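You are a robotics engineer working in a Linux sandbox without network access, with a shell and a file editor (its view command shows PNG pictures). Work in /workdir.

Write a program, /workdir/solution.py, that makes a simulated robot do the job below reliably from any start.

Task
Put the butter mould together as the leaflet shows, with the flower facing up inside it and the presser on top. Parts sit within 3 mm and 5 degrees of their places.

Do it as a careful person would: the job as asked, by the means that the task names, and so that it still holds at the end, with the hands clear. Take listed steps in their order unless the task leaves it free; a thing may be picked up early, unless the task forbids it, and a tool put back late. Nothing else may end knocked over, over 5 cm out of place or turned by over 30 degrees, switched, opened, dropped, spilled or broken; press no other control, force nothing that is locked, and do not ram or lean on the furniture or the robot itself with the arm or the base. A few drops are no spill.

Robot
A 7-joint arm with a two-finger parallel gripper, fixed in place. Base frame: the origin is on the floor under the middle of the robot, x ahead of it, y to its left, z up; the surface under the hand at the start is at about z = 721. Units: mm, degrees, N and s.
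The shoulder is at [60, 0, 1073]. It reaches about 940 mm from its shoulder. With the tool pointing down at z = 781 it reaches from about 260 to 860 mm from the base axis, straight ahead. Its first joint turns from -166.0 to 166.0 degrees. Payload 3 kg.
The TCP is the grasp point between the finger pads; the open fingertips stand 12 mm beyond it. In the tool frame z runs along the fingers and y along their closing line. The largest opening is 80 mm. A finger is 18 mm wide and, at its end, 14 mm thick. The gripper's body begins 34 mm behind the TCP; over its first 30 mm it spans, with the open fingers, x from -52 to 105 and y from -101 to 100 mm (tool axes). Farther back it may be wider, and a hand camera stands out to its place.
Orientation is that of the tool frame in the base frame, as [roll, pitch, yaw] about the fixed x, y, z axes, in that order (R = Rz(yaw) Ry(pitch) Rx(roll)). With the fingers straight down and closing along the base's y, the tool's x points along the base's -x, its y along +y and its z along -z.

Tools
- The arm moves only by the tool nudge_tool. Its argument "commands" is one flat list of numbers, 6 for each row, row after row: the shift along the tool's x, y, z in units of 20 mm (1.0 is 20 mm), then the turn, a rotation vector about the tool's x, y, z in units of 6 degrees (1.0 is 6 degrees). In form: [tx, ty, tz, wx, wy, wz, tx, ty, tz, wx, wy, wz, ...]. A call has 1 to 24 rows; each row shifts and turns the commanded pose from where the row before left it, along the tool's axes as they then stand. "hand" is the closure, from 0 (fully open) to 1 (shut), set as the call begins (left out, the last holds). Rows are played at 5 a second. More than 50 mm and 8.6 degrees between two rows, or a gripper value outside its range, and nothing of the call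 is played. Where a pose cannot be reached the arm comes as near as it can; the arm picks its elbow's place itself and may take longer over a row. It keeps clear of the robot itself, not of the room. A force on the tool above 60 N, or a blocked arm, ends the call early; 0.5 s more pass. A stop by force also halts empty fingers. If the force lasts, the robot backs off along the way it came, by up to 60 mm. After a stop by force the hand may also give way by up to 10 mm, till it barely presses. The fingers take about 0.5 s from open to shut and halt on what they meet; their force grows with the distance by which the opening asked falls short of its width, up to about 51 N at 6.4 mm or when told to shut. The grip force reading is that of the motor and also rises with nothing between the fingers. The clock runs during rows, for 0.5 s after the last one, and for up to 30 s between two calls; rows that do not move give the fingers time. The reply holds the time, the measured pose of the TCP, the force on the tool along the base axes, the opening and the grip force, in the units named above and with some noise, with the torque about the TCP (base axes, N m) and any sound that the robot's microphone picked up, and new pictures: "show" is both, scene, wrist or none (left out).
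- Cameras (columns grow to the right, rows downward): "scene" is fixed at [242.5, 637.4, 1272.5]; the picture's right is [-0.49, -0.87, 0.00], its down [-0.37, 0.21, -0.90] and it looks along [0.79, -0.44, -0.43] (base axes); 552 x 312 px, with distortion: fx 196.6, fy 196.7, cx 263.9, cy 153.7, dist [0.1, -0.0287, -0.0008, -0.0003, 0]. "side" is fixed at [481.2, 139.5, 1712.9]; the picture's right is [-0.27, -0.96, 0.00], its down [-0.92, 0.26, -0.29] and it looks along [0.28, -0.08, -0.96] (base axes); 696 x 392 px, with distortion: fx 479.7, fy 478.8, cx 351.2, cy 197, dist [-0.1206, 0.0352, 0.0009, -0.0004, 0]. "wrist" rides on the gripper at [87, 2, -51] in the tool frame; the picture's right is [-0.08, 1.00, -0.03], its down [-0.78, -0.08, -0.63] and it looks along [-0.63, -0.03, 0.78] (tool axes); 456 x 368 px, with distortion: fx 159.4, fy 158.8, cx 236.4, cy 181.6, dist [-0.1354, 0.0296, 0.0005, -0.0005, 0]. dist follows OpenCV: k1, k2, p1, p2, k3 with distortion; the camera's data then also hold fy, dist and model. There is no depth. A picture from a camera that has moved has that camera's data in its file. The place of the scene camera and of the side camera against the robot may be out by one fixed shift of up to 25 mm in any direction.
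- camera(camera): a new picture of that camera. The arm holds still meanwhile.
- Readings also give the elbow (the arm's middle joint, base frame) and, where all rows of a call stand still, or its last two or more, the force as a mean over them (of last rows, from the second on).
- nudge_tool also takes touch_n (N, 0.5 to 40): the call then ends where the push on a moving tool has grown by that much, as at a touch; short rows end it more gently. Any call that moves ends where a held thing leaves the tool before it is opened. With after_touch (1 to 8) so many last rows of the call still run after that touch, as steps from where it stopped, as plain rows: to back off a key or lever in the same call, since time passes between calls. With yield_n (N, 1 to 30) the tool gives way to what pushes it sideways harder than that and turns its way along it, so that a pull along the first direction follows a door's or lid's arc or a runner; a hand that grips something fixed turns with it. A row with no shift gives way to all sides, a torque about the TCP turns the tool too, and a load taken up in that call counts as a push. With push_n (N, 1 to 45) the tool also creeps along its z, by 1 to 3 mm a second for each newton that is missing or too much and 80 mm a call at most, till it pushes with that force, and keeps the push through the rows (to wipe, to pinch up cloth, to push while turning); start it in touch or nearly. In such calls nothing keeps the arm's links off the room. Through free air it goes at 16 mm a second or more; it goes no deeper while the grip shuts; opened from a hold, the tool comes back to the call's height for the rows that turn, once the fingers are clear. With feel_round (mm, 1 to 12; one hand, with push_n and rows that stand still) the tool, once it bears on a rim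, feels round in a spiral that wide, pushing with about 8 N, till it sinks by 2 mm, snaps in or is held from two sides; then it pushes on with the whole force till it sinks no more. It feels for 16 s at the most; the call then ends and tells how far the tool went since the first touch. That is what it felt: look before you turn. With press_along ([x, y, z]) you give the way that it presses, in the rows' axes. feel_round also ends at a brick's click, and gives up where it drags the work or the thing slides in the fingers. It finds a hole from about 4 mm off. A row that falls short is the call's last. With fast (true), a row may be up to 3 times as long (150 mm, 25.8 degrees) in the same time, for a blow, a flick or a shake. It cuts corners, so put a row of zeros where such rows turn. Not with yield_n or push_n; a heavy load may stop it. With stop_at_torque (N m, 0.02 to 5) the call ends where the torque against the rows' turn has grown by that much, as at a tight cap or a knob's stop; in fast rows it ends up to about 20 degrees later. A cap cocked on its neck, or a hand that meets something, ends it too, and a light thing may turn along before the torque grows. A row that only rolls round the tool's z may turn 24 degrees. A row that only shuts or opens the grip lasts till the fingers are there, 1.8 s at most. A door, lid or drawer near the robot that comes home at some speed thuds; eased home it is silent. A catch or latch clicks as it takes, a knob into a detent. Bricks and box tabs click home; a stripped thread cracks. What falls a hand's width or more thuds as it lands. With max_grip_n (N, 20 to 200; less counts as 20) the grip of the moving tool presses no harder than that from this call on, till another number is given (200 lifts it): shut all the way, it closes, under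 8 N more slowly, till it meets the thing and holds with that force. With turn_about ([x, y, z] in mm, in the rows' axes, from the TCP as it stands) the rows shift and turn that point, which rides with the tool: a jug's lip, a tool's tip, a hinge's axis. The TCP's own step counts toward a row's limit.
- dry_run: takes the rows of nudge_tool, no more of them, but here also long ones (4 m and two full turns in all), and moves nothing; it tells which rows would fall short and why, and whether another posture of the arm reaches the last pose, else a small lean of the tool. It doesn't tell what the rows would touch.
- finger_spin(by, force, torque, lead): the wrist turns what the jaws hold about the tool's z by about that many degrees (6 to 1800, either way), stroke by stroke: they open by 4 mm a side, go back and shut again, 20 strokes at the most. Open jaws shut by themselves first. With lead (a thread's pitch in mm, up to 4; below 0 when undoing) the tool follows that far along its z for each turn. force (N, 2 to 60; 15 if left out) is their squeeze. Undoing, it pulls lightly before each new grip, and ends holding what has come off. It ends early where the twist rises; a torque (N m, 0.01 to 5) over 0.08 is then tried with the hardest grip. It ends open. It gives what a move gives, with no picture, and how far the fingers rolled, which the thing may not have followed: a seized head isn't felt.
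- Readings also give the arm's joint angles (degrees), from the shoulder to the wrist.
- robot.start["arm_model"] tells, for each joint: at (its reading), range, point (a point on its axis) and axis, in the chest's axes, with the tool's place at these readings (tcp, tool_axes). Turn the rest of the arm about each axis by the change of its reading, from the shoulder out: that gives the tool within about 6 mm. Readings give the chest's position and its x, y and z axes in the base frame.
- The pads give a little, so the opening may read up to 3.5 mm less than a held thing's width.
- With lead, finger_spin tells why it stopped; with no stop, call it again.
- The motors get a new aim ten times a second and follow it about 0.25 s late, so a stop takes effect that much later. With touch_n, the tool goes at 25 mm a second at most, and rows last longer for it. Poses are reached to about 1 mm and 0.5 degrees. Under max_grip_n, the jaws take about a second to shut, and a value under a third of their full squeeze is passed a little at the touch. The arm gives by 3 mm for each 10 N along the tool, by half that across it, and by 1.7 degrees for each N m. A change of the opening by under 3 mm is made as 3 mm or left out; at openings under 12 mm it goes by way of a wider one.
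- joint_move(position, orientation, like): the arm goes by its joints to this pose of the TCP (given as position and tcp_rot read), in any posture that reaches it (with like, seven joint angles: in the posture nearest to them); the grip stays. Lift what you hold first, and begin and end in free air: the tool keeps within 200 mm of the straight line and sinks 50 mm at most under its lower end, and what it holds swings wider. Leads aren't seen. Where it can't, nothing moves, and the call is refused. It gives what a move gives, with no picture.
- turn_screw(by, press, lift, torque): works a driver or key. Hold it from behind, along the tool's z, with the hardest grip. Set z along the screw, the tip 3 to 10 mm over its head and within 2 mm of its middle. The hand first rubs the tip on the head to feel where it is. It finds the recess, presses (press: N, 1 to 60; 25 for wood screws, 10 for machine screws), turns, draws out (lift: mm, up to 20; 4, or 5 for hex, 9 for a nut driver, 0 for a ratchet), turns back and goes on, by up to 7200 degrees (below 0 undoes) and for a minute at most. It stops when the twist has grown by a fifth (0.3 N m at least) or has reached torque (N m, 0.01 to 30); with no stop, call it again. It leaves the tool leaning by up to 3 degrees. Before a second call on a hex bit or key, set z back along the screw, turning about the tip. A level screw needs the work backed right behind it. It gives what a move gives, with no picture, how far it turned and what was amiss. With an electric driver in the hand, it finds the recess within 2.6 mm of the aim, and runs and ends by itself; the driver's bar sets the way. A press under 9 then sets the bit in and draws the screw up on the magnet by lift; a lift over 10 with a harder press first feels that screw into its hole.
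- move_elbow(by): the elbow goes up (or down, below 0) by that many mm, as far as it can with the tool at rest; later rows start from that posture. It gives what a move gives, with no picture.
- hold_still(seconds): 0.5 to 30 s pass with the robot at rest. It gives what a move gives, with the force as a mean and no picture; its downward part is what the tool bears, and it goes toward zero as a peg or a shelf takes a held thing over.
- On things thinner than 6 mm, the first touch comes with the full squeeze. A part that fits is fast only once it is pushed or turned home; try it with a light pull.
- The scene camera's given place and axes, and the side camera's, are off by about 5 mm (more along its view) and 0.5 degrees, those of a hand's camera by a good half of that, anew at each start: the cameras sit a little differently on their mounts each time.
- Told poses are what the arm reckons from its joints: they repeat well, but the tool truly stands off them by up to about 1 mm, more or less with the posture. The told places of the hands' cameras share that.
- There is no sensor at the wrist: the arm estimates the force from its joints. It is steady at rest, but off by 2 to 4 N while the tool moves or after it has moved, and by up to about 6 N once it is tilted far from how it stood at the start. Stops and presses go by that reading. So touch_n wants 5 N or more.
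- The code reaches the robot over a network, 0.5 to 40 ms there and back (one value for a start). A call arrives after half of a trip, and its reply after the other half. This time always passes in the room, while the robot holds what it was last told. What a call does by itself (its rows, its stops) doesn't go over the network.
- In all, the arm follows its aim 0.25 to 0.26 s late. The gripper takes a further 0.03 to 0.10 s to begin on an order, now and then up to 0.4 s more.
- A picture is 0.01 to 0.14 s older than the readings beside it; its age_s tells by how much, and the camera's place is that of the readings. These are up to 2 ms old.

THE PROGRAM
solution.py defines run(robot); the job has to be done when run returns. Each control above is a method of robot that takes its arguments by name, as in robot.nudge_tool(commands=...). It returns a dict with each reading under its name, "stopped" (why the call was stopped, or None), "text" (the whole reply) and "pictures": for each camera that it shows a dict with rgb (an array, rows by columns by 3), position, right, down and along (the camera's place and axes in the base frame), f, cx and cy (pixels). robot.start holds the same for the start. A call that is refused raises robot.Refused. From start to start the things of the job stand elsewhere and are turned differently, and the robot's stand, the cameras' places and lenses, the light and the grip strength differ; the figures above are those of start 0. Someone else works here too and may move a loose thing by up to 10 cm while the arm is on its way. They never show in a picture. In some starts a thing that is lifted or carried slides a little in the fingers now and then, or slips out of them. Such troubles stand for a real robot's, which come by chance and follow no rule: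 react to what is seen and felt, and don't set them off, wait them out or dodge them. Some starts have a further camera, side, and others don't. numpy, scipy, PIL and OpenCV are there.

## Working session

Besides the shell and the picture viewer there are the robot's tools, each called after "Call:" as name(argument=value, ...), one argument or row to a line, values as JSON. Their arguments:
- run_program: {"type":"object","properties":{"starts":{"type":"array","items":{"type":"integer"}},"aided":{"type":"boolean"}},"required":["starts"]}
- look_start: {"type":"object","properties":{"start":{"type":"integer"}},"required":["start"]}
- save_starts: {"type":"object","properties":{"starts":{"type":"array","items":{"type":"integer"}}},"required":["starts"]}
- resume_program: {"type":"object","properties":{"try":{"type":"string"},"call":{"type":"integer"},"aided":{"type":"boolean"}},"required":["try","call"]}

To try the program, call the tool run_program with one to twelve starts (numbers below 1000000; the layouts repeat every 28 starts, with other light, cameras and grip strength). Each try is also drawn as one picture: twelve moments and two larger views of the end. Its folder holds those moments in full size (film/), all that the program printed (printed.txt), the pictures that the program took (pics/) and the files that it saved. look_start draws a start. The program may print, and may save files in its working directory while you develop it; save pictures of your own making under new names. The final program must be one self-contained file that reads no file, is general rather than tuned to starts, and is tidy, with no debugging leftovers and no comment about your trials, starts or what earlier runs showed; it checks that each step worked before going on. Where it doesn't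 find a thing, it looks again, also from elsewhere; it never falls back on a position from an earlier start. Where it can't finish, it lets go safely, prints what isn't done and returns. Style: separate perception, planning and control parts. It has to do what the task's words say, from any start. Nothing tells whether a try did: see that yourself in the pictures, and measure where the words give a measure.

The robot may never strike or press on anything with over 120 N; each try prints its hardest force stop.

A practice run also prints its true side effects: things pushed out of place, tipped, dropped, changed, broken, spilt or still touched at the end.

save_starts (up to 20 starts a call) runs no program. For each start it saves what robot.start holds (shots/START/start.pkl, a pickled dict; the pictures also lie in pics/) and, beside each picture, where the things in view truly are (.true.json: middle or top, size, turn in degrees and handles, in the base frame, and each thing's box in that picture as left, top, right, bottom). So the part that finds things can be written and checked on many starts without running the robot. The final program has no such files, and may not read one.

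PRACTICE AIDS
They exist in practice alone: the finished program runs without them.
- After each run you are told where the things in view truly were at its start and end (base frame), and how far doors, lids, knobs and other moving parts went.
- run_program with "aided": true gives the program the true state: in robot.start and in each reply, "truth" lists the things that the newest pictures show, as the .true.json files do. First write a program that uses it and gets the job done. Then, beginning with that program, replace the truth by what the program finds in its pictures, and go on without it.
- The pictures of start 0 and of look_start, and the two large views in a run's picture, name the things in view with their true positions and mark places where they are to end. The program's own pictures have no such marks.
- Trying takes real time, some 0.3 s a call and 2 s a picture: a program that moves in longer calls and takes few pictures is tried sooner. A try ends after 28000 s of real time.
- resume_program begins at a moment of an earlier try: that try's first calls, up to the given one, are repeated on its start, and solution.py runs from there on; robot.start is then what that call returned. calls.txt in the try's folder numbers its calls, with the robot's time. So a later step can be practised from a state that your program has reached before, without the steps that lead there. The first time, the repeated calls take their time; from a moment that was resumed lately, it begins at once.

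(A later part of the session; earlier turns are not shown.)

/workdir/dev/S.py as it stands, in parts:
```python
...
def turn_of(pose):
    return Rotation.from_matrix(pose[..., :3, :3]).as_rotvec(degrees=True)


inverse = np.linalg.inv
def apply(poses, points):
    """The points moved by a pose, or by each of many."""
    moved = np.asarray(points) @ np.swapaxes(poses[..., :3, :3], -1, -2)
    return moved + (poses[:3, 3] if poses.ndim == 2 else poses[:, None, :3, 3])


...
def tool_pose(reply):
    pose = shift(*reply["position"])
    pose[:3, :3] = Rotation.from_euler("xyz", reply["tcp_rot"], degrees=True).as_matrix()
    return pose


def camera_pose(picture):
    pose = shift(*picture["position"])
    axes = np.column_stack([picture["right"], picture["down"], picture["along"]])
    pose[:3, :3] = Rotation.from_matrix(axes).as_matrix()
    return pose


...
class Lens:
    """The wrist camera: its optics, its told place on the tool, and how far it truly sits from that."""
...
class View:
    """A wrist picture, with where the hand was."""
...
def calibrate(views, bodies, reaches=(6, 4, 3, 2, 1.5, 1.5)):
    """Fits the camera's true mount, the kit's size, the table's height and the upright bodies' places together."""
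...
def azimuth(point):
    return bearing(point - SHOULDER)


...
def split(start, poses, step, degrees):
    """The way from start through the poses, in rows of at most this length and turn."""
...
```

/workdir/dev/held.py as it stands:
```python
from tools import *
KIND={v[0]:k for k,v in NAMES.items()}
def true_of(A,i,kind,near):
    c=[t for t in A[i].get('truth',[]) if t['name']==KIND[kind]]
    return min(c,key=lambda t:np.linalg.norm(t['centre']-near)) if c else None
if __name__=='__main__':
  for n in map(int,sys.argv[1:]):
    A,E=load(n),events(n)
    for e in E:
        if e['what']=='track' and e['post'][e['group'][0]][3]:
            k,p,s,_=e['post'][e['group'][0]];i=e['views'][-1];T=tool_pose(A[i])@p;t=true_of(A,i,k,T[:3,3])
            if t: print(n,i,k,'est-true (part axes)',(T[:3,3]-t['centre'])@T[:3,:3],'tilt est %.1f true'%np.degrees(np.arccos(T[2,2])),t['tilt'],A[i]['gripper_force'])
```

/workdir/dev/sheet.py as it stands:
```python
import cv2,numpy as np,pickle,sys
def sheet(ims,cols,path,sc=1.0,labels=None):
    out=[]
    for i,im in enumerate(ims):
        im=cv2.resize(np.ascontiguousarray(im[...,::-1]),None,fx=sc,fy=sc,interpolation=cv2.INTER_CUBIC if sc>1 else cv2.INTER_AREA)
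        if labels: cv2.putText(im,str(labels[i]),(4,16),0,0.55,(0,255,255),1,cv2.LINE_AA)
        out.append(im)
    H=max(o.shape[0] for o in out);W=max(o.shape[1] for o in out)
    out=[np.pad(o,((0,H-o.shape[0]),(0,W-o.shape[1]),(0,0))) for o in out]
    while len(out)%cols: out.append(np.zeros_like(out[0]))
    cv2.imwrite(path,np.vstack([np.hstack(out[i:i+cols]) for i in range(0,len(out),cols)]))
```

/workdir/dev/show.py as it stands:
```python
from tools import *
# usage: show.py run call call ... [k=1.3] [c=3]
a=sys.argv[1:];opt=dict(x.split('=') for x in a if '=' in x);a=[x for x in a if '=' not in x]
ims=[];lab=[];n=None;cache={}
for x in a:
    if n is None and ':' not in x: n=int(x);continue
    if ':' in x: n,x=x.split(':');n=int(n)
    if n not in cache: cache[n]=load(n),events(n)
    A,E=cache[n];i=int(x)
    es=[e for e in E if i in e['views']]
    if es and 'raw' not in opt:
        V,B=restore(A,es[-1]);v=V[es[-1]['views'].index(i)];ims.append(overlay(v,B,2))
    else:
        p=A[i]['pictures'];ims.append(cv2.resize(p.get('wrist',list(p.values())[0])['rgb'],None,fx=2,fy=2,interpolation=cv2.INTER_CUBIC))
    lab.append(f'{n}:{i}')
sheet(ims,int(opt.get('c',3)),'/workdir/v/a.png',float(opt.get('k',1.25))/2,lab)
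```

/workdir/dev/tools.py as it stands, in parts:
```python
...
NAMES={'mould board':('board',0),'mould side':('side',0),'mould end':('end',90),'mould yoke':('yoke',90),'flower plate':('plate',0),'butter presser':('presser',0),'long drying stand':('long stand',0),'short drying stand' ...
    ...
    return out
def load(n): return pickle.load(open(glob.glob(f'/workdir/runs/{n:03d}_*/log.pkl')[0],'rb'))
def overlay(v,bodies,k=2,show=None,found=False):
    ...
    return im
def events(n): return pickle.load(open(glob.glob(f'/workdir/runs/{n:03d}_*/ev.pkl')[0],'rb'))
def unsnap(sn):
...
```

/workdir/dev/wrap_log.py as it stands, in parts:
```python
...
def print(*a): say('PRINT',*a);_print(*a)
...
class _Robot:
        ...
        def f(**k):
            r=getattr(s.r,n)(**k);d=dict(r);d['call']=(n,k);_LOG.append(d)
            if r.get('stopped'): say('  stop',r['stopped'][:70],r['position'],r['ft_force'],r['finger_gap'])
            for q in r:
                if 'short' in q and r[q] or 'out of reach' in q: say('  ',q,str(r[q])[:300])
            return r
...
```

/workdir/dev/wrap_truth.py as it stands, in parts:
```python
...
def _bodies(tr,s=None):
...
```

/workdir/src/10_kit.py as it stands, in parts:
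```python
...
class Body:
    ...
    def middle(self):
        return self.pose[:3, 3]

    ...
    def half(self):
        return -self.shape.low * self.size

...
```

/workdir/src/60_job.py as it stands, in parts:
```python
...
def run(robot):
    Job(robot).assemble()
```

Call:
run_program(
  starts=[1,3,4,5,7,9],
  aided=true,
)

```text
start 1: the program ran to its end; ended at 276 s after 153 calls; force stops 0; side effects: none; picture: runs/007_start1/film.png
truly, at the start (base frame, mm): mould board middle [673.0, 125.0, 722.0], turned -104.0 degrees; mould side middle [726.0, 275.0, 748.0], turned 163.0 degrees; mould end middle [698.0, -113.0, 743.0], turned 104.0 degrees; mould yoke middle [733.0, -261.0, 731.0], turned 100.0 degrees; mould side middle [743.0, 329.0, 748.0], turned -17.0 degrees; mould end middle [711.0, -168.0, 743.0], turned 104.0 degrees; mould yoke middle [531.0, -57.0, 731.0], turned -21.0 degrees; flower plate middle [531.0, 126.0, 719.0], turned 82.0 degrees; butter presser middle [861.0, 182.0, 750.0], turned 162.0 degrees
truly, at the end (base frame, mm): mould board middle [675.0, 125.0, 722.0], turned -104.0 degrees; mould side middle [647.0, 132.0, 753.0], turned -104.0 degrees; mould end middle [663.0, 75.0, 758.0], turned -104.0 degrees; mould yoke middle [693.0, 193.0, 778.0], turned 76.0 degrees; mould side middle [703.0, 118.0, 753.0], turned 76.0 degrees; mould end middle [688.0, 174.0, 758.0], turned 76.0 degrees; mould yoke middle [658.0, 57.0, 778.0], turned -104.0 degrees; flower plate middle [676.0, 124.0, 739.0], turned 76.0 degrees; butter presser middle [674.0, 125.0, 785.0], turned -104.0 degrees; long drying stand middle [735.0, 302.0, 720.0], turned -17.0 degrees; short drying stand middle [705.0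, -141.0, 720.0], turned -77.0 degrees; butter mould leaflet middle [1036.0, 141.0, 846.0], turned -94.0 degrees
the presser is not between the fingers
calls 154 pics 66 cpu 14

start 3: the program ran to its end; ended at 245 s after 130 calls; force stops 0; side effects: none; picture: runs/007_start3/film.png
truly, at the start (base frame, mm): mould board middle [573.0, 88.0, 738.0], turned -172.0 degrees; mould side middle [655.0, 250.0, 764.0], turned 176.0 degrees; mould end middle [822.0, -75.0, 760.0], turned 125.0 degrees; mould yoke middle [706.0, -38.0, 747.0], turned -79.0 degrees; mould side middle [659.0, 307.0, 764.0], turned -4.0 degrees; mould end middle [855.0, -121.0, 760.0], turned 126.0 degrees; mould yoke middle [498.0, -101.0, 747.0], turned 87.0 degrees; flower plate middle [847.0, 247.0, 735.0], turned 144.0 degrees; butter presser middle [859.0, 84.0, 766.0], turned 175.0 degrees; short drying stand middle [839.0, -98.0, 736.0], turned -55.0 degrees; stoneware butter crock middle [706.0, -416.0, 778.0], turned -74.0 degrees
truly, at the end (base frame, mm): mould board middle [574.0, 88.0, 738.0], turned -173.0 degrees; mould side middle [570.0, 117.0, 770.0], turned -172.0 degrees; mould end middle [625.0, 95.0, 775.0], turned -172.0 degrees; mould yoke middle [503.0, 78.0, 795.0], turned 7.0 degrees; mould side middle [577.0, 59.0, 770.0], turned 8.0 degrees; mould end middle [522.0, 81.0, 775.0], turned -172.0 degrees; mould yoke middle [644.0, 98.0, 795.0], turned -172.0 degrees; flower plate middle [574.0, 89.0, 756.0], turned 7.0 degrees; butter presser middle [574.0, 88.0, 802.0], turned 8.0 degrees; long drying stand middle [657.0, 278.0, 736.0], turned -4.0 degrees; short drying stand middle [839.0, -98.0, 736.0], turned -55.0 degrees
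something is in the way to the plate
calls 131 pics 58 cpu 12

start 4: the program ran to its end; ended at 245 s after 138 calls; force stops 0; side effects: none; picture: runs/007_start4/film.png
truly, at the start (base frame, mm): mould board middle [715.0, 89.0, 722.0], turned -68.0 degrees; mould side middle [649.0, 287.0, 748.0], turned -156.0 degrees; mould end middle [811.0, -78.0, 743.0], turned 95.0 degrees; mould yoke middle [841.0, 246.0, 731.0], turned -108.0 degrees; mould side middle [626.0, 338.0, 748.0], turned 24.0 degrees; mould end middle [815.0, -134.0, 743.0], turned 95.0 degrees; mould yoke middle [543.0, 77.0, 731.0], turned -27.0 degrees; flower plate middle [862.0, 88.0, 719.0], turned 7.0 degrees; butter presser middle [594.0, -184.0, 749.0], turned -60.0 degrees; long drying stand middle [637.0, 313.0, 720.0], turned 24.0 degrees
truly, at the end (base frame, mm): mould board middle [716.0, 89.0, 722.0], turned -68.0 degrees; mould side middle [689.0, 79.0, 753.0], turned -68.0 degrees; mould end middle [735.0, 42.0, 758.0], turned 112.0 degrees; mould yoke middle [690.0, 155.0, 777.0], turned 112.0 degrees; mould side middle [742.0, 100.0, 753.0], turned 112.0 degrees; mould end middle [697.0, 137.0, 758.0], turned 112.0 degrees; mould yoke middle [742.0, 25.0, 777.0], turned -68.0 degrees; flower plate middle [716.0, 89.0, 739.0], turned 112.0 degrees; butter presser middle [715.0, 89.0, 785.0], turned -68.0 degrees; short drying stand middle [813.0, -106.0, 720.0], turned -85.0 degrees; long drying stand middle [637.0, 313.0, 720.0], turned 24.0 degrees; butter mould leaflet middle [1032.0, 143.0, 854.0], turned -86.0 degrees
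calls 139 pics 60 cpu 13

start 5: the program ran to its end; ended at 216 s after 118 calls; force stops 0; side effects: none; picture: runs/007_start5/film.png
truly, at the start (base frame, mm): mould board middle [559.0, -49.0, 724.0], turned 166.0 degrees; mould side middle [581.0, 167.0, 750.0], turned 180.0 degrees; mould end middle [752.0, -163.0, 746.0], turned 78.0 degrees; mould yoke middle [773.0, 43.0, 733.0], turned -81.0 degrees; mould side middle [581.0, 224.0, 750.0], turned 0.0 degrees; mould end middle [739.0, -219.0, 746.0], turned 78.0 degrees; mould yoke middle [823.0, -173.0, 733.0], turned 8.0 degrees; flower plate middle [778.0, 303.0, 721.0], turned -156.0 degrees; butter presser middle [730.0, -350.0, 752.0], turned -139.0 degrees; short drying stand middle [745.0, -191.0, 722.0], turned -102.0 degrees; stoneware butter crock middle [671.0, -536.0, 763.0], turned -86.0 degrees
truly, at the end (base frame, mm): mould board middle [560.0, -48.0, 724.0], turned 166.0 degrees; mould side middle [567.0, -19.0, 756.0], turned 166.0 degrees; mould end middle [611.0, -61.0, 761.0], turned 166.0 degrees; mould yoke middle [629.0, -65.0, 781.0], turned -14.0 degrees; mould side middle [553.0, -77.0, 756.0], turned -14.0 degrees; mould end middle [509.0, -36.0, 761.0], turned 166.0 degrees; mould yoke middle [491.0, -31.0, 781.0], turned -14.0 degrees; flower plate middle [561.0, -48.0, 742.0], turned -14.0 degrees; butter presser middle [561.0, -48.0, 789.0], turned -14.0 degrees; short drying stand middle [745.0, -191.0, 722.0], turned -102.0 degrees; long drying stand middle [581.0, 195.0, 722.0], turned 0.0 degrees; butter mould leaflet middle [985.0, -53.0, 838.0], turned -90.0 degrees
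calls 119 pics 54 cpu 12

start 7: the program ran to its end; ended at 242 s after 128 calls; force stops 0; side effects: none; picture: runs/007_start7/film.png
truly, at the start (base frame, mm): mould board middle [502.0, 413.0, 734.0], turned -31.0 degrees; mould side middle [419.0, 661.0, 760.0], turned -111.0 degrees; mould end middle [749.0, 447.0, 755.0], turned 115.0 degrees; mould yoke middle [661.0, 171.0, 743.0], turned 153.0 degrees; mould side middle [367.0, 681.0, 760.0], turned 69.0 degrees; mould end middle [772.0, 397.0, 755.0], turned 116.0 degrees; mould yoke middle [464.0, 204.0, 743.0], turned -154.0 degrees; flower plate middle [548.0, 594.0, 731.0], turned -57.0 degrees; butter presser middle [654.0, 511.0, 761.0], turned 55.0 degrees; long drying stand middle [393.0, 671.0, 732.0], turned 69.0 degrees
truly, at the end (base frame, mm): mould board middle [501.0, 413.0, 734.0], turned -31.0 degrees; mould side middle [485.0, 388.0, 765.0], turned -31.0 degrees; mould end middle [457.0, 440.0, 770.0], turned -31.0 degrees; mould yoke middle [441.0, 449.0, 789.0], turned 149.0 degrees; mould side middle [515.0, 438.0, 765.0], turned 149.0 degrees; mould end middle [544.0, 386.0, 770.0], turned -31.0 degrees; mould yoke middle [560.0, 377.0, 789.0], turned 149.0 degrees; flower plate middle [501.0, 412.0, 751.0], turned -31.0 degrees; butter presser middle [501.0, 414.0, 797.0], turned -31.0 degrees; short drying stand middle [761.0, 422.0, 732.0], turned -65.0 degrees; long drying stand middle [393.0, 671.0, 732.0], turned 69.0 degrees; butter mould leaflet middle [751.0, 705.0, 867.0], turned -52.0 degrees
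the presser has moved
calls 129 pics 58 cpu 12

start 9: the program ran to its end; ended at 180 s after 94 calls; force stops 0; side effects: none; picture: runs/007_start9/film.png
truly, at the start (base frame, mm): mould board middle [497.0, 539.0, 738.0], turned 2.0 degrees; mould side middle [400.0, 661.0, 766.0], turned -147.0 degrees; mould end middle [685.0, 494.0, 761.0], turned 115.0 degrees; mould yoke middle [570.0, 325.0, 748.0], turned 173.0 degrees; mould side middle [367.0, 711.0, 766.0], turned 33.0 degrees; mould end middle [710.0, 440.0, 761.0], turned 115.0 degrees; mould yoke middle [799.0, 305.0, 748.0], turned 61.0 degrees; flower plate middle [224.0, 751.0, 735.0], turned -20.0 degrees; butter presser middle [576.0, 208.0, 768.0], turned 40.0 degrees
truly, at the end (base frame, mm): mould board middle [497.0, 539.0, 738.0], turned 2.0 degrees; mould side middle [497.0, 508.0, 772.0], turned 2.0 degrees; mould end middle [442.0, 538.0, 777.0], turned 2.0 degrees; mould yoke middle [588.0, 367.0, 734.0], turned -10.0 degrees; mould side middle [496.0, 570.0, 772.0], turned -178.0 degrees; mould end middle [552.0, 541.0, 777.0], turned -179.0 degrees; mould yoke middle [799.0, 305.0, 748.0], turned 61.0 degrees; flower plate middle [497.0, 539.0, 757.0], turned 2.0 degrees; butter presser middle [576.0, 208.0, 768.0], turned 40.0 degrees; long drying stand middle [384.0, 686.0, 736.0], turned 33.0 degrees; short drying stand middle [697.0, 467.0, 736.0], turned -65.0 degrees
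the yoke is not between the fingers
elf.check_grip()
    ~~~~~~~~~~~~~~~^^
  File "solution.py", line 1041, in check_grip
    raise Setback(f"the {part.kind} is not between the fingers")
<run_path>.Setback: the yoke is not between the fingers

During handling of the above exception, another exception occurred:

Traceback (most recent call last):
  File "solution.py", line 1179, in run
    try: _run(_Robot(robot))
         ~~~~^^^^^^^^^^^^^^^
  File "solution.py", line 1137, in run
    Job(robot).assemble()
    ~~~~~~~~~~~~~~~~~~~^^
  File "solution.py", line 1131, in assemble
    self.resurvey()
    ~~~~~~~~~~~~~^^
  File "solution.py", line 1228, in _resurvey
    if any(t['tilt']>20 and t['name'] in NAMES for t in _LOG[-1]['truth']) and not self.part: raise RuntimeError('tilted')
                                                                                              ^^^^^^^^^^^^^^^^^^^^^^^^^^^^
RuntimeError: tilted

calls 95 pics 45 cpu 9
```

```bash
cd /workdir && python3 - <<'E'
p='dev/tools.py';s=open(p).read()
s=s.replace("def load(n): return pickle.load(open(glob.glob(f'/workdir/runs/{n:03d}_*/log.pkl')[0],'rb'))","""def folder(n):
    n=str(n);a,_,b=n.partition('.');return sorted(glob.glob(f'/workdir/runs/{int(a):03d}_start{b or "*"}'))[0]
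def runs(*ns): return [f'{int(n)}.{f.split("start")[1]}' for n in ns for f in sorted(glob.glob(f'/workdir/runs/{int(n):03d}_start*'),key=lambda f:int(f.split("start")[1]))]
def expand(a): return [x for n in a for x in ([n] if '.' in str(n) else runs(n))]
def load(n): return pickle.load(open(folder(n)+'/log.pkl','rb'))""")
s=s.replace("pickle.load(open(glob.glob(f'/workdir/runs/{n:03d}_*/ev.pkl')[0],'rb'))","pickle.load(open(folder(n)+'/ev.pkl','rb'))")
open(p,'w').write(s)
p='dev/show.py';s=open(p).read()
s=s.replace("n=int(x);continue","n=x;continue").replace(";n=int(n)","")
open(p,'w').write(s)
E
cat > dev/slide.py <<'E'
from tools import *
from held import true_of
for n in expand(sys.argv[1:]):
    A,E=load(n),events(n)
    for e in E:
        if e['what']!='grip': continue
        k,p,s,_=e['post'][e['group'][0]];i=e['views'][0];g=A[i]['finger_gap'];out=[];last=None;i0=i
        while i<len(A) and 'finger_gap' in A[i] and abs(A[i]['finger_gap']-g)<3:
            T=tool_pose(A[i]);t=true_of(A,i,k,(T@p)[:3,3])
            if t:
                d=apply(inverse(T@p),np.array(t['centre']))
                if last is None or np.abs(d-last[0]).max()>1.8 or abs(t['tilt']-last[1])>1: out.append(f"{i}:{d.round(1)}t{t['tilt']}");last=d,t['tilt']
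            i+=1
        print(n,k,g,*out)
E
python3 dev/slide.py 7; for f in runs/007*; do echo $f; grep -E "CAL|PUT|PRINT" $f/say.txt | cut -c1-150; done
```

```text
7.1 plate 43.7 18:[-1.5 -0.1 -2.7]t0
7.1 side 11.2 31:[-0.4  1.  -3. ]t0 38:[-0.3 -0.8 -2.9]t0
7.1 side 11.2 50:[ 0.8 -0.8 -3. ]t0
7.1 end 9.4 63:[ 1.4  0.  -3.2]t0
7.1 end 9.4 76:[ 0.4  0.2 -2.2]t0
7.1 yoke 11.9 89:[-1.3  1.1 -3. ]t2 94:[-0.1 -0.7 -2.7]t1
7.1 yoke 12.1 117:[ 2.7  0.1 -3. ]t2 119:[ 2.   1.1 -5.9]t1
7.1 presser 24.7 145:[-0.4  0.  -2.9]t0 147:[-1.3 -0.9 -2. ]t32 148:[-0.7 -0.8 -2.6]t0
7.3 plate 44.8 28:[-1.   1.3 -0.8]t0 30:[ 0.6 -0.4 -2.8]t3
7.3 side 11.4 43:[-0.2  0.7 -1.2]t0
7.3 side 11.4 57:[ 0.2 -0.6 -1.3]t0
7.3 end 9.5 70:[ 0.4  0.9 -0.6]t0
7.3 end 8.6 83:[-0.2  1.  -0.5]t0
7.3 yoke 12.0 96:[-0.5  1.  -1.2]t0
7.3 yoke 12.0 109:[-0.  -0.6 -1.2]t1
7.3 presser 25.8 122:[-0.6  1.1 -1.1]t0 124:[ 0.4 -0.7 -0.6]t5 125:[ 0.5  0.1 -1.1]t0
7.4 plate 44.0 18:[ 0.1  0.6 -0.1]t0
7.4 side 11.1 31:[-0.8 -0.2  0.1]t1
7.4 side 11.1 46:[ 0.9  0.7 -0. ]t0
7.4 end 9.2 60:[-0.5 -0.2 -0.3]t0
7.4 end 9.2 73:[-0.1 -0.7 -0.3]t0
7.4 yoke 11.8 98:[ 0.4  0.4 -0.2]t1
7.4 yoke 11.8 117:[ 0.2  0.4 -0.2]t1
7.4 presser 25.5 131:[-0.3 -0.7 -0.9]t0
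7.5 plate 45.1 19:[-0.   1.   0.3]t0 21:[-0.3 -0.6 -0.3]t5 22:[-0.9  0.1  0.1]t0
7.5 side 11.5 33:[-0.3  0.7  0.8]t0
7.5 side 11.5 46:[-0.2 -0.6 -0.3]t0
7.5 end 9.5 59:[-0.   0.7  0.5]t0
7.5 end 9.5 72:[0.2 0.6 0.5]t0
7.5 yoke 12.6 85:[-0.5  0.2 -0.1]t0
7.5 yoke 12.6 98:[ 0.2  0.1 -0.1]t0
7.5 presser 26.0 111:[ 1.3 -0.4 -0.2]t0
7.7 plate 43.7 19:[0.9 1.2 0.2]t0
7.7 side 11.1 32:[ 0.7 -0.4  0.5]t0
7.7 side 11.1 45:[-0.5  0.9  0.5]t0 50:[ 1.4  0.4 -0.4]t0
7.7 end 9.2 58:[-0.3  0.5  0.2]t0
7.7 end 8.4 71:[-0.5  0.5  0.2]t0
7.7 yoke 12.2 84:[0.2 1.5 0.2]t1
7.7 yoke 11.9 97:[0.2 1.2 0.2]t1
7.7 presser 25.4 121:[ 0.2 -0.2 -0.3]t0
7.9 plate 47.1 19:[-0.7  0.4 -0. ]t0
7.9 side 12.0 32:[-0.7 -0.6  0. ]t0
7.9 side 12.0 45:[ 0.7  0.7 -0. ]t0
7.9 end 9.9 58:[-0.9 -0.3  0.1]t0
7.9 end 9.9 72:[-0.2  0.1  0.1]t0
7.9 yoke 12.9 86:[-0.5  0.6  0. ]t0
runs/007_start1
[12 33.0] CAL [ 3.89  1.63  1.67  0.12  0.12 -0.16] size 217.30 215.00 table 714.15 711.00 grey [68.7  74.1  79.19] f [167.4 168.1]
[25 54.5] PUT plate [ 2.58 -1.86  0.77 -1.81  2.31 -1.02]
[44 82.0] PUT side [-0.17 -0.59  0.62  0.51  0.36  0.25]
[57 103.5] PUT side [ 0.64  0.53  0.29 -0.22 -0.21  0.17]
[70 129.0] PUT end [-1.58 -0.51 -1.63 -0.06 -0.25 -0.34]
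[83 155.3] PUT end [-1.73  0.64 -1.92  1.8   2.75  0.24]
[111 195.9] PUT yoke [-0.25  0.23 -0.35 -0.25  0.02 -0.03]
[124 217.6] PUT yoke [ 1.84 -0.89  2.4   0.9  -0.23  0.45]
[132 232.4] PRINT the presser is not between the fingers
[153 275.8] PUT presser [ 0.38 -0.81 -1.38 -0.5  -0.13 -0.57]
runs/007_start3
[12 31.7] CAL [ 2.23 -0.86 -3.81  0.    0.47 -0.01] size 217.79 218.00 table 728.28 727.00 grey [76.29 84.19 80.18] f [185.2 184.6]
[16 42.3] PRINT something is in the way to the plate
[36 78.9] PUT plate [-0.48 -0.19  1.68  0.09  0.31 -0.23]
[50 101.3] PUT side [-0.09  0.01  0.04  0.01  0.13 -0.12]
[64 124.6] PUT side [ 0.03  0.31  0.28 -0.2   0.23 -0.01]
[77 147.8] PUT end [-0.92  0.53 -0.42  0.32 -0.34  0.18]
[90 172.7] PUT end [-0.48  0.34 -0.06  0.34 -0.41 -0.09]
[103 195.9] PUT yoke [-0.08 -0.27  0.03  0.35  0.4  -0.16]
[116 218.0] PUT yoke [ 0.13 -0.07 -0.68 -0.3   0.18 -0.07]
[130 244.5] PUT presser [ 0.46 -0.45  0.41 -0.83  0.1   0.1 ]
runs/007_start4
[12 33.9] CAL [ 0.77  1.15 -4.22 -0.18  0.24 -0.01] size 214.63 214.00 table 711.61 711.00 grey [72.3  78.97 81.19] f [174.4 173.9]
[25 55.3] PUT plate [ 5.05 -0.09  0.87 -2.28  5.33 -0.9 ]
[39 81.0] PUT side [0.53 0.69 0.04 0.17 0.16 0.09]
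[54 112.4] PUT side [-0.17 -0.46 -0.17  0.03 -0.34 -0.  ]
[67 134.7] PUT end [-0.46  0.53 -0.36 -0.    0.08  0.18]
[92 169.9] PUT end [ 0.84 -0.01  0.09 -0.01 -0.26  0.17]
[111 196.4] PUT yoke [ 0.37  0.92 -0.59  0.12  0.28  0.09]
[125 222.3] PUT yoke [-0.51 -0.38 -0.51  0.25  0.02  0.14]
[138 245.2] PUT presser [ 0.49 -0.07 -0.45  0.08 -0.57  0.06]
runs/007_start5
[12 32.5] CAL [ 2.39  1.05  1.56  0.15  0.18 -0.13] size 219.47 219.00 table 713.10 713.00 grey [107.03 103.31  99.38] f [140.3 140.2]
[27 63.5] PUT plate [ 0.68  0.34  0.85 -0.09 -0.09  0.23]
[40 81.6] PUT side [ 0.27 -0.3   0.01 -0.03 -0.    0.04]
[53 100.9] PUT side [-0.03  0.18 -0.15 -0.05 -0.05 -0.08]
[66 124.7] PUT end [-0.14  0.08 -0.44  0.12 -0.05  0.32]
[79 149.4] PUT end [ 0.14  0.11 -0.28 -0.16 -0.37 -0.09]
[92 170.4] PUT yoke [-0.06  0.3  -0.08  0.02 -0.22 -0.09]
[105 191.0] PUT yoke [-0.01  0.23  0.4   0.28 -0.08 -0.31]
[118 216.0] PUT presser [-1.55  0.28  0.37  0.11  3.69  0.7 ]
runs/007_start7
[13 36.1] CAL [ 0.85  1.18  0.35 -0.16  0.29  0.2 ] size 212.64 213.00 table 723.41 723.00 grey [103.55 107.41 105.28] f [150.4 150.7]
[26 57.4] PUT plate [-3.43  0.35  0.32  0.62 -4.69  0.3 ]
[39 78.5] PUT side [-0.02 -0.01  0.37 -0.12  0.24  0.07]
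[52 99.3] PUT side [-0.28  0.24  0.28  0.22 -0.15  0.04]
[65 125.0] PUT end [-1.03  0.19 -0.28 -0.06  0.07  0.05]
[78 152.4] PUT end [-0.65  0.53 -0.14 -0.13  0.03 -0.23]
[91 172.6] PUT yoke [-0.15 -0.23 -0.06  0.05  0.07  0.38]
[104 193.4] PUT yoke [-0.17  0.25  0.04  0.09  0.05  0.08]
[107 200.4] PRINT the presser has moved
[128 242.5] PUT presser [ 0.63  0.68 -0.05 -0.39  0.   -0.08]
runs/007_start9
[13 34.9] CAL [ 1.18  1.04 -0.92  0.07  0.23  0.01] size 229.12 229.00 table 727.07 727.00 grey [102.92  99.   104.17] f [156.9 157. ]
[26 58.0] PUT plate [ 0.38  1.73  0.51 -0.04 -0.11  0.07]
[39 79.6] PUT side [ 0.11 -0.09  0.12  0.08 -0.33  0.1 ]
[52 104.1] PUT side [-0.34 -0.36  0.69 -0.13  0.54  0.1 ]
[66 130.9] PUT end [-1.13  0.9  -2.48  2.46  1.76 -0.47]
[80 158.1] PUT end [-0.07 -0.03 -0.05 -0.17  0.3   0.35]
[88 169.3] PRINT the yoke is not between the fingers
[94 179.8] PRINT elf.check_grip()
```

```bash
cd /workdir && for s in 1 3 7 9; do echo == $s; grep -B5 -A0 "PRINT" runs/007_start$s/say.txt | head -6| cut -c1-200; done; grep -A14 PRINT runs/007_start1/say.txt | grep -i "butter presser"; grep -A14 PRINT runs/007_start3/say.txt | grep "flower";grep -A14 PRINT runs/007_start7/say.txt | grep "butter presser"; python3 - <<'E'
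import sys;sys.path.insert(0,'/workdir/dev')
from tools import *
A=load('7.9')
for i in range(86,91): print(i,A[i].get('position'),A[i].get('finger_gap'),A[i].get('stopped'),[ (t['centre'],t['tilt']) for t in A[i].get('truth',[]) if 'yoke' in t['name']])
print(A[89]['text'])
E
```

```text
== 1
[124 217.6] PUT yoke [ 1.84 -0.89  2.4   0.9  -0.23  0.45]
[125 None] MOVE presser at [862. 183. 753.] grip [ 1.34  0.78 28.47] lean 15.00 14.95 roll 0.00 open 46.08 post [ 692.    1.   39. -178.] [552.  23.  42.  65.] to board cpu 0.27
[127 225.6]   track presser  0.72 [ 2.23 -0.94  0.   -0.   -0.   -0.26]
[132 232.4]   stop stopped in row 3: the held thing left the tool; the commanded pose is  [859.3, 184.3, 801.4] [0.1, 1.5, 1.9] 0.00
[132 232.4]   let go presser [ 104.85 -165.15  -16.43   -0.22    0.09   85.38] [  14.   64.   -1.   61.    0.   39. -178.]
[132 232.4] PRINT the presser is not between the fingers
== 3
[12 31.7] CAL [ 2.23 -0.86 -3.81  0.    0.47 -0.01] size 217.79 218.00 table 728.28 727.00 grey [76.29 84.19 80.18] f [185.2 184.6]
[13 None] MOVE plate at [846. 247. 736.] grip [15.9   0.    9.87] lean 20.00 20.00 roll 0.00 open 65.45 post [ 706.   23.   47. -109.] [530.   1.  51.   1.] to board cpu 0.18
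[14 39.5]   track plate  0.82 [ 0.21 -0.36 -0.   -0.    0.   -0.09]
[16 42.3]   stop stopped in row 7: the force on the tool changed by as much as was aske [833.7, 256.9, 757.1] [-0.1, 2.5, 2.9] 65.00
[16 42.3] PRINT something is in the way to the plate
== 7
[104 193.4]   track board  0.78 [-0.03 -0.14 -0.    0.    0.    0.01]
[104 193.4]   track yoke  0.89 [-0.18 -0.23  0.04  0.09  0.15  0.06]
[104 193.4] PUT yoke [-0.17  0.25  0.04  0.09  0.05  0.08]
[105 None] MOVE presser at [653. 511. 761.] grip [ 0.    0.   22.19] lean 5.00 5.00 roll 0.00 open 45.52 post [ 683.    0.   49. -180.] [518.   9.  34. -82.] to board cpu 0.31
[107 200.4]   track presser  0.00 [ 0.03  0.06 -0.    0.    0.   -0.  ]
[107 200.4] PRINT the presser has moved
== 9
[80 158.1] PUT end [-0.07 -0.03 -0.05 -0.17  0.3   0.35]
[81 None] MOVE yoke at [570. 325. 748.] grip [12.12  0.   19.31] lean 10.00 10.00 roll 0.00 open 33.95 post [541.  12.  39. -40.] [675.   8.  64. -40.] to board cpu 0.51
[82 161.4]   track yoke  0.91 [ 0.25 -0.43 -0.   -0.    0.   -0.14]
[88 169.3]   stop stopped in row 7: the held thing left the tool; the commanded pose is  [569.6, 433.5, 863.9] [-0.4, -0.4, 1.6] 0.00
[88 169.3]   let go yoke [95.14 -3.69 46.92 -0.   -0.1  -3.92] [ 39.  39.   3.  92. -11.  57. -39.]
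[88 169.3] PRINT the yoke is not between the fingers
[139 247.5]     butter presser [865.0, 185.0, 750.0] 163.00 0
[22 55.5]     flower plate [834.0, 329.0, 735.0] 142.00 0
[114 215.5]     butter presser [597.0, 568.0, 761.0] 53.00 0
86 [567.9, 312.5, 767.2] 12.9 None [([570.0, 325.0, 748.0], 0), ([799.0, 305.0, 748.0], 0)]
87 [567.5, 312.6, 783.3] 12.9 None [([570.0, 325.0, 764.0], 0), ([799.0, 305.0, 748.0], 0)]
88 [569.6, 433.5, 863.9] 0.0 stopped in row 7: the held thing left the tool; the commanded pose is now the measured one [([588.0, 367.0, 735.0], 91), ([799.0, 305.0, 748.0], 0)]
89 [569.3, 432.7, 923.4] 0.0 None [([588.0, 367.0, 734.0], 90), ([799.0, 305.0, 748.0], 0)]
90 [462.0, 474.1, 1036.8] 80.0 None [([588.0, 367.0, 734.0], 90), ([799.0, 305.0, 748.0], 0)]
time: 170.3
position: [569.3, 432.7, 923.4]
tcp_rot: [180.0, -10.0, -92.1]
ft_force: [0.7, 0.3, 1.1]
wrist_torque: [0.07, 0.27, -0.01]
finger_gap: 0.0
gripper_force: 27.9
joint angles: [38.7, 33.7, 4.1, 91.2, -10.6, 62.6, -40.1]
elbow: [247.0, 157.0, 1290.0]
joints allow a turn about the tool's z of: [190.0, -180.0]
chest position: [-0.2, -0.2, 1073.0]
chest axes: [[1.0, 0.0, 0.0], [0.0, 1.0, 0.0], [0.0, 0.0, 1.0]]
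```

```bash
cd /workdir && cat > dev/cal.py <<'E'
from tools import *
exec(open('/workdir/dev/wrap_truth.py').read().split('def _survey')[0])
import time
for n in expand(sys.argv[1:]):
    A,E=load(n),events(n);e=[x for x in E if x['what']=='survey'][0]
    lens=Lens(A[1]);lens.grey=e['grey'];V=[View(A[i],lens) for i in e['views']]
    B=[b for b in _bodies([t for r in A[:e['views'][-1]+1][::-1] for t in r.get('truth',[])]) if b.kind!='leaflet'];b=B[0];z0=b.middle[2]-b.half[2];s0=b.size;P0=np.array([o.middle for o in B])
    for it in range(3):
        t=time.time()
        tot=calibrate(V,B);print(n,it,np.r_[lens.error[:3,3],turn_of(lens.error)],'dsize %.2f dz %.2f'%((b.size-s0)*230,b.middle[2]-b.half[2]-z0),(np.array([o.middle for o in B])-P0).mean(0)[:2],'view max',np.abs(tot[8+3*len(B):].reshape(-1,6)).max(0),'%.1f'%(time.time()-t))
        for v,i in zip(V,e['views']): v.told=camera_pose(A[i]['pictures']['wrist'])
E
cd dev && python3 cal.py 6 7; python3 show.py 7.1 2 3 4 6 7 8 9 10 11 12 k=0.9 c=4
```

```text
6.0 0 [ 1.33 -0.58 -0.32 -0.1  -0.41 -0.25] dsize -0.20 dz 0.02 [ 0.2  -1.63] view max [0.16 0.29 0.49 0.05 0.02 0.02] 2.8
6.0 1 [ 1.35 -0.59 -0.32 -0.1  -0.41 -0.25] dsize -0.20 dz 0.03 [ 0.2  -1.63] view max [0.16 0.29 0.48 0.05 0.02 0.02] 2.8
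6.0 2 [ 1.35 -0.59 -0.32 -0.1  -0.41 -0.25] dsize -0.20 dz 0.03 [ 0.2  -1.63] view max [0.16 0.29 0.48 0.05 0.02 0.02] 2.7
7.1 0 [ 3.89  1.63  1.67  0.12  0.12 -0.16] dsize 2.30 dz 3.15 [0.44 1.3 ] view max [0.5  1.04 0.52 0.09 0.04 0.04] 2.7
7.1 1 [ 3.37 -0.4   6.42  0.01  0.49 -0.07] dsize 0.35 dz 1.12 [0.84 1.31] view max [0.23 0.31 0.32 0.04 0.02 0.04] 2.7
7.1 2 [ 3.35 -0.49  6.64  0.01  0.49 -0.07] dsize 0.34 dz 0.90 [0.86 1.32] view max [0.2  0.32 0.32 0.04 0.02 0.04] 2.8
7.3 0 [ 2.23 -0.86 -3.81  0.    0.47 -0.01] dsize -0.21 dz 1.28 [-0.93  0.15] view max [0.23 0.33 0.26 0.05 0.02 0.03] 2.6
7.3 1 [ 2.25 -0.79 -3.94  0.01  0.46 -0.01] dsize -0.19 dz 1.39 [-0.96  0.17] view max [0.2  0.34 0.25 0.05 0.02 0.03] 2.7
7.3 2 [ 2.25 -0.79 -3.95  0.01  0.46 -0.01] dsize -0.19 dz 1.40 [-0.96  0.17] view max [0.2  0.34 0.25 0.05 0.02 0.03] 2.6
7.4 0 [ 0.77  1.15 -4.22 -0.18  0.24 -0.01] dsize 0.63 dz 0.61 [-0.45 -0.28] view max [0.21 0.17 0.19 0.02 0.01 0.02] 2.7
7.4 1 [ 0.78  1.21 -4.45 -0.18  0.24 -0.01] dsize 0.65 dz 0.82 [-0.47 -0.28] view max [0.16 0.18 0.19 0.02 0.01 0.02] 2.7
7.4 2 [ 0.78  1.22 -4.46 -0.18  0.24 -0.01] dsize 0.65 dz 0.83 [-0.47 -0.28] view max [0.16 0.18 0.19 0.02 0.01 0.02] 2.7
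7.5 0 [ 2.39  1.05  1.56  0.15  0.18 -0.13] dsize 0.47 dz 0.10 [0.28 0.45] view max [0.27 0.22 0.16 0.02 0.03 0.02] 2.6
7.5 1 [ 2.39  1.05  1.61  0.15  0.18 -0.13] dsize 0.46 dz 0.06 [0.28 0.45] view max [0.27 0.23 0.16 0.02 0.03 0.02] 2.5
7.5 2 [ 2.39  1.05  1.61  0.15  0.18 -0.13] dsize 0.46 dz 0.06 [0.28 0.45] view max [0.27 0.23 0.16 0.02 0.03 0.02] 2.6
7.7 0 [ 0.85  1.18  0.35 -0.16  0.29  0.2 ] dsize -0.36 dz 0.41 [-1.46  0.25] view max [0.16 0.23 0.18 0.03 0.01 0.04] 2.7
7.7 1 [ 0.85  1.18  0.35 -0.16  0.29  0.2 ] dsize -0.37 dz 0.42 [-1.46  0.25] view max [0.16 0.23 0.18 0.03 0.01 0.04] 2.7
7.7 2 [ 0.85  1.18  0.35 -0.16  0.29  0.2 ] dsize -0.36 dz 0.42 [-1.46  0.25] view max [0.16 0.23 0.18 0.03 0.01 0.04] 2.7
7.9 0 [ 1.18  1.04 -0.92  0.07  0.23  0.01] dsize 0.12 dz 0.07 [-0.24 -0.26] view max [0.18 0.33 0.14 0.04 0.01 0.03] 2.7
7.9 1 [ 1.19  1.08 -0.98  0.07  0.23  0.01] dsize 0.11 dz 0.13 [-0.24 -0.26] view max [0.18 0.33 0.13 0.04 0.01 0.03] 2.7
7.9 2 [ 1.19  1.08 -0.98  0.07  0.23  0.01] dsize 0.12 dz 0.13 [-0.25 -0.26] view max [0.18 0.33 0.13 0.04 0.01 0.03] 3.0Traceback (most recent call last):
  File "/workdir/dev/show.py", line 14, in <module>
    p=A[i]['pictures'];ims.append(cv2.resize(p.get('wrist',list(p.values())[0])['rgb'],None,fx=2,fy=2,interpolation=cv2.INTER_CUBIC))
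                                                           ~~~~~~~~~~~~~~~~^^^
IndexError: list index out of range
```

View /workdir/v/a.png

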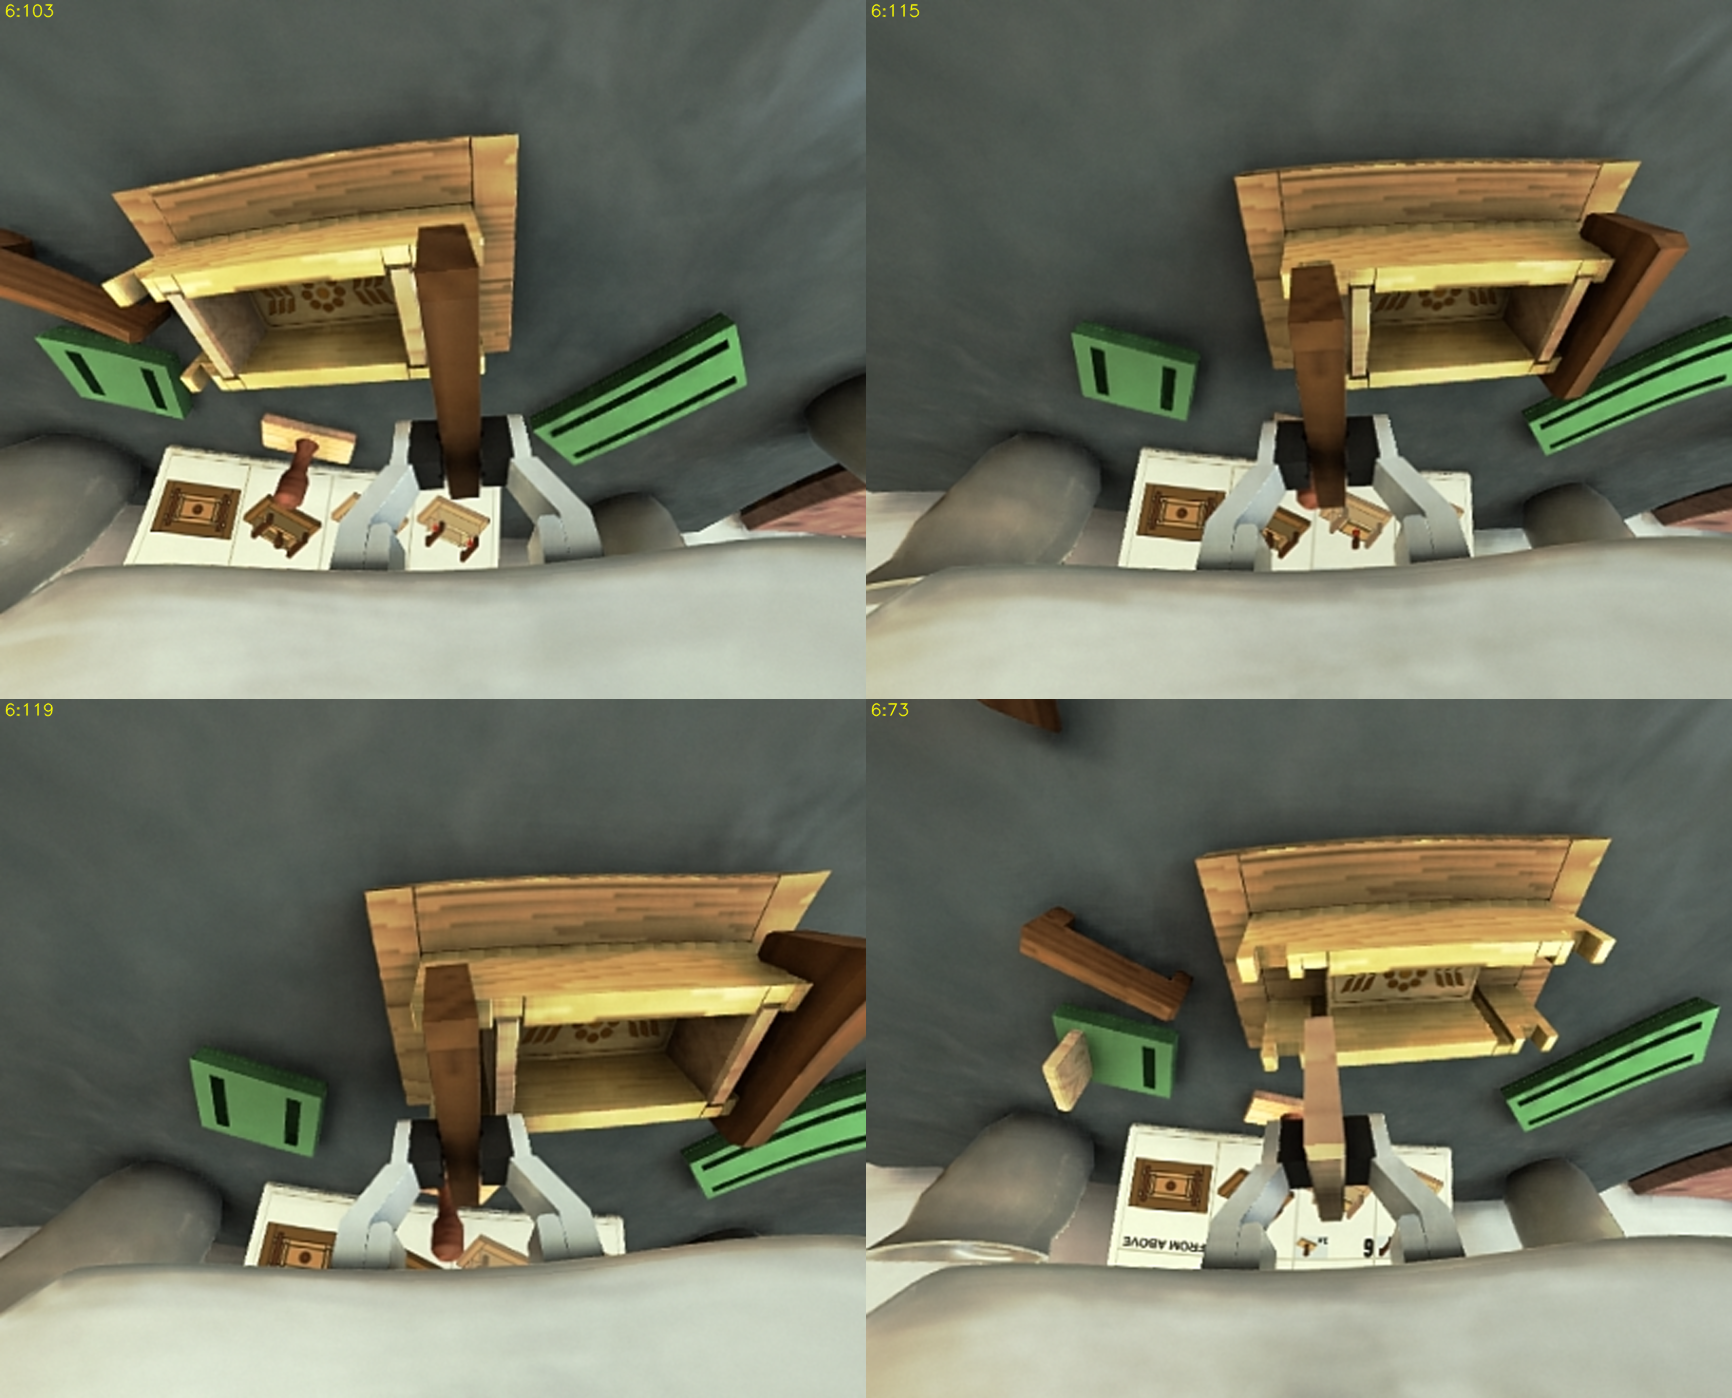

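```bash
cd /workdir/dev && cat > geo.py <<'E'
from tools import *
for n in expand(sys.argv[1:]):
    A=load(n);T={}
    for r in A[:14]:
        for t in r.get('truth',[]): T[t['name'],tuple(t['centre'])]=t
    T=list(T.values());parts=[t for t in T if t['name'] in NAMES and 'stand' not in t['name']]
    L=[t for t in T if 'leaflet' in t['name']][0]
    o=sorted((round(np.linalg.norm(np.subtract(p['centre'],c['centre'])[:2])-max(c['size'][:2])/2),p['name'][-6:],c['name'][-12:],c['size'][2]) for p in parts for c in T if c['name'] not in NAMES and 'leaflet' not in c['name'])
    print(n,L['size'],'lean %.1f'%np.degrees(np.arctan2(L['size'][1],L['size'][2])),'asp %.3f'%(np.hypot(*L['size'][1:])/L['size'][0]),o[:2],[round(azimuth(np.array(p['centre']))) for p in parts if 'board' in p['name']])
E
python3 geo.py 6 7; python3 - <<'E'
import subprocess,sys
sys.path.insert(0,'.')
from tools import *
e=events('7.5')[0];subprocess.run(['python3','show.py','7.5']+[str(i) for i in e['views']]+['k=0.9','c=4','raw=1'])
E
```

```text
6.0 [409.0, 188.0, 258.0] lean 36.1 asp 0.781 [(158, 'ld end', 'butter crock', 136.0), (183, 'ld end', 'butter crock', 136.0)] [4]
7.1 [426.0, 195.0, 269.0] lean 35.9 asp 0.780 [(128, 'd yoke', 'butter crock', 96.0), (212, 'd yoke', 'butter crock', 138.0)] [12]Traceback (most recent call last):
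  File "/workdir/dev/geo.py", line 7, in <module>
    L=[t for t in T if 'leaflet' in t['name']][0]
      ~~~~~~~~~~~~~~~~~~~~~~~~~~~~~~~~~~~~~~~~^^^
IndexError: list index out of range
```

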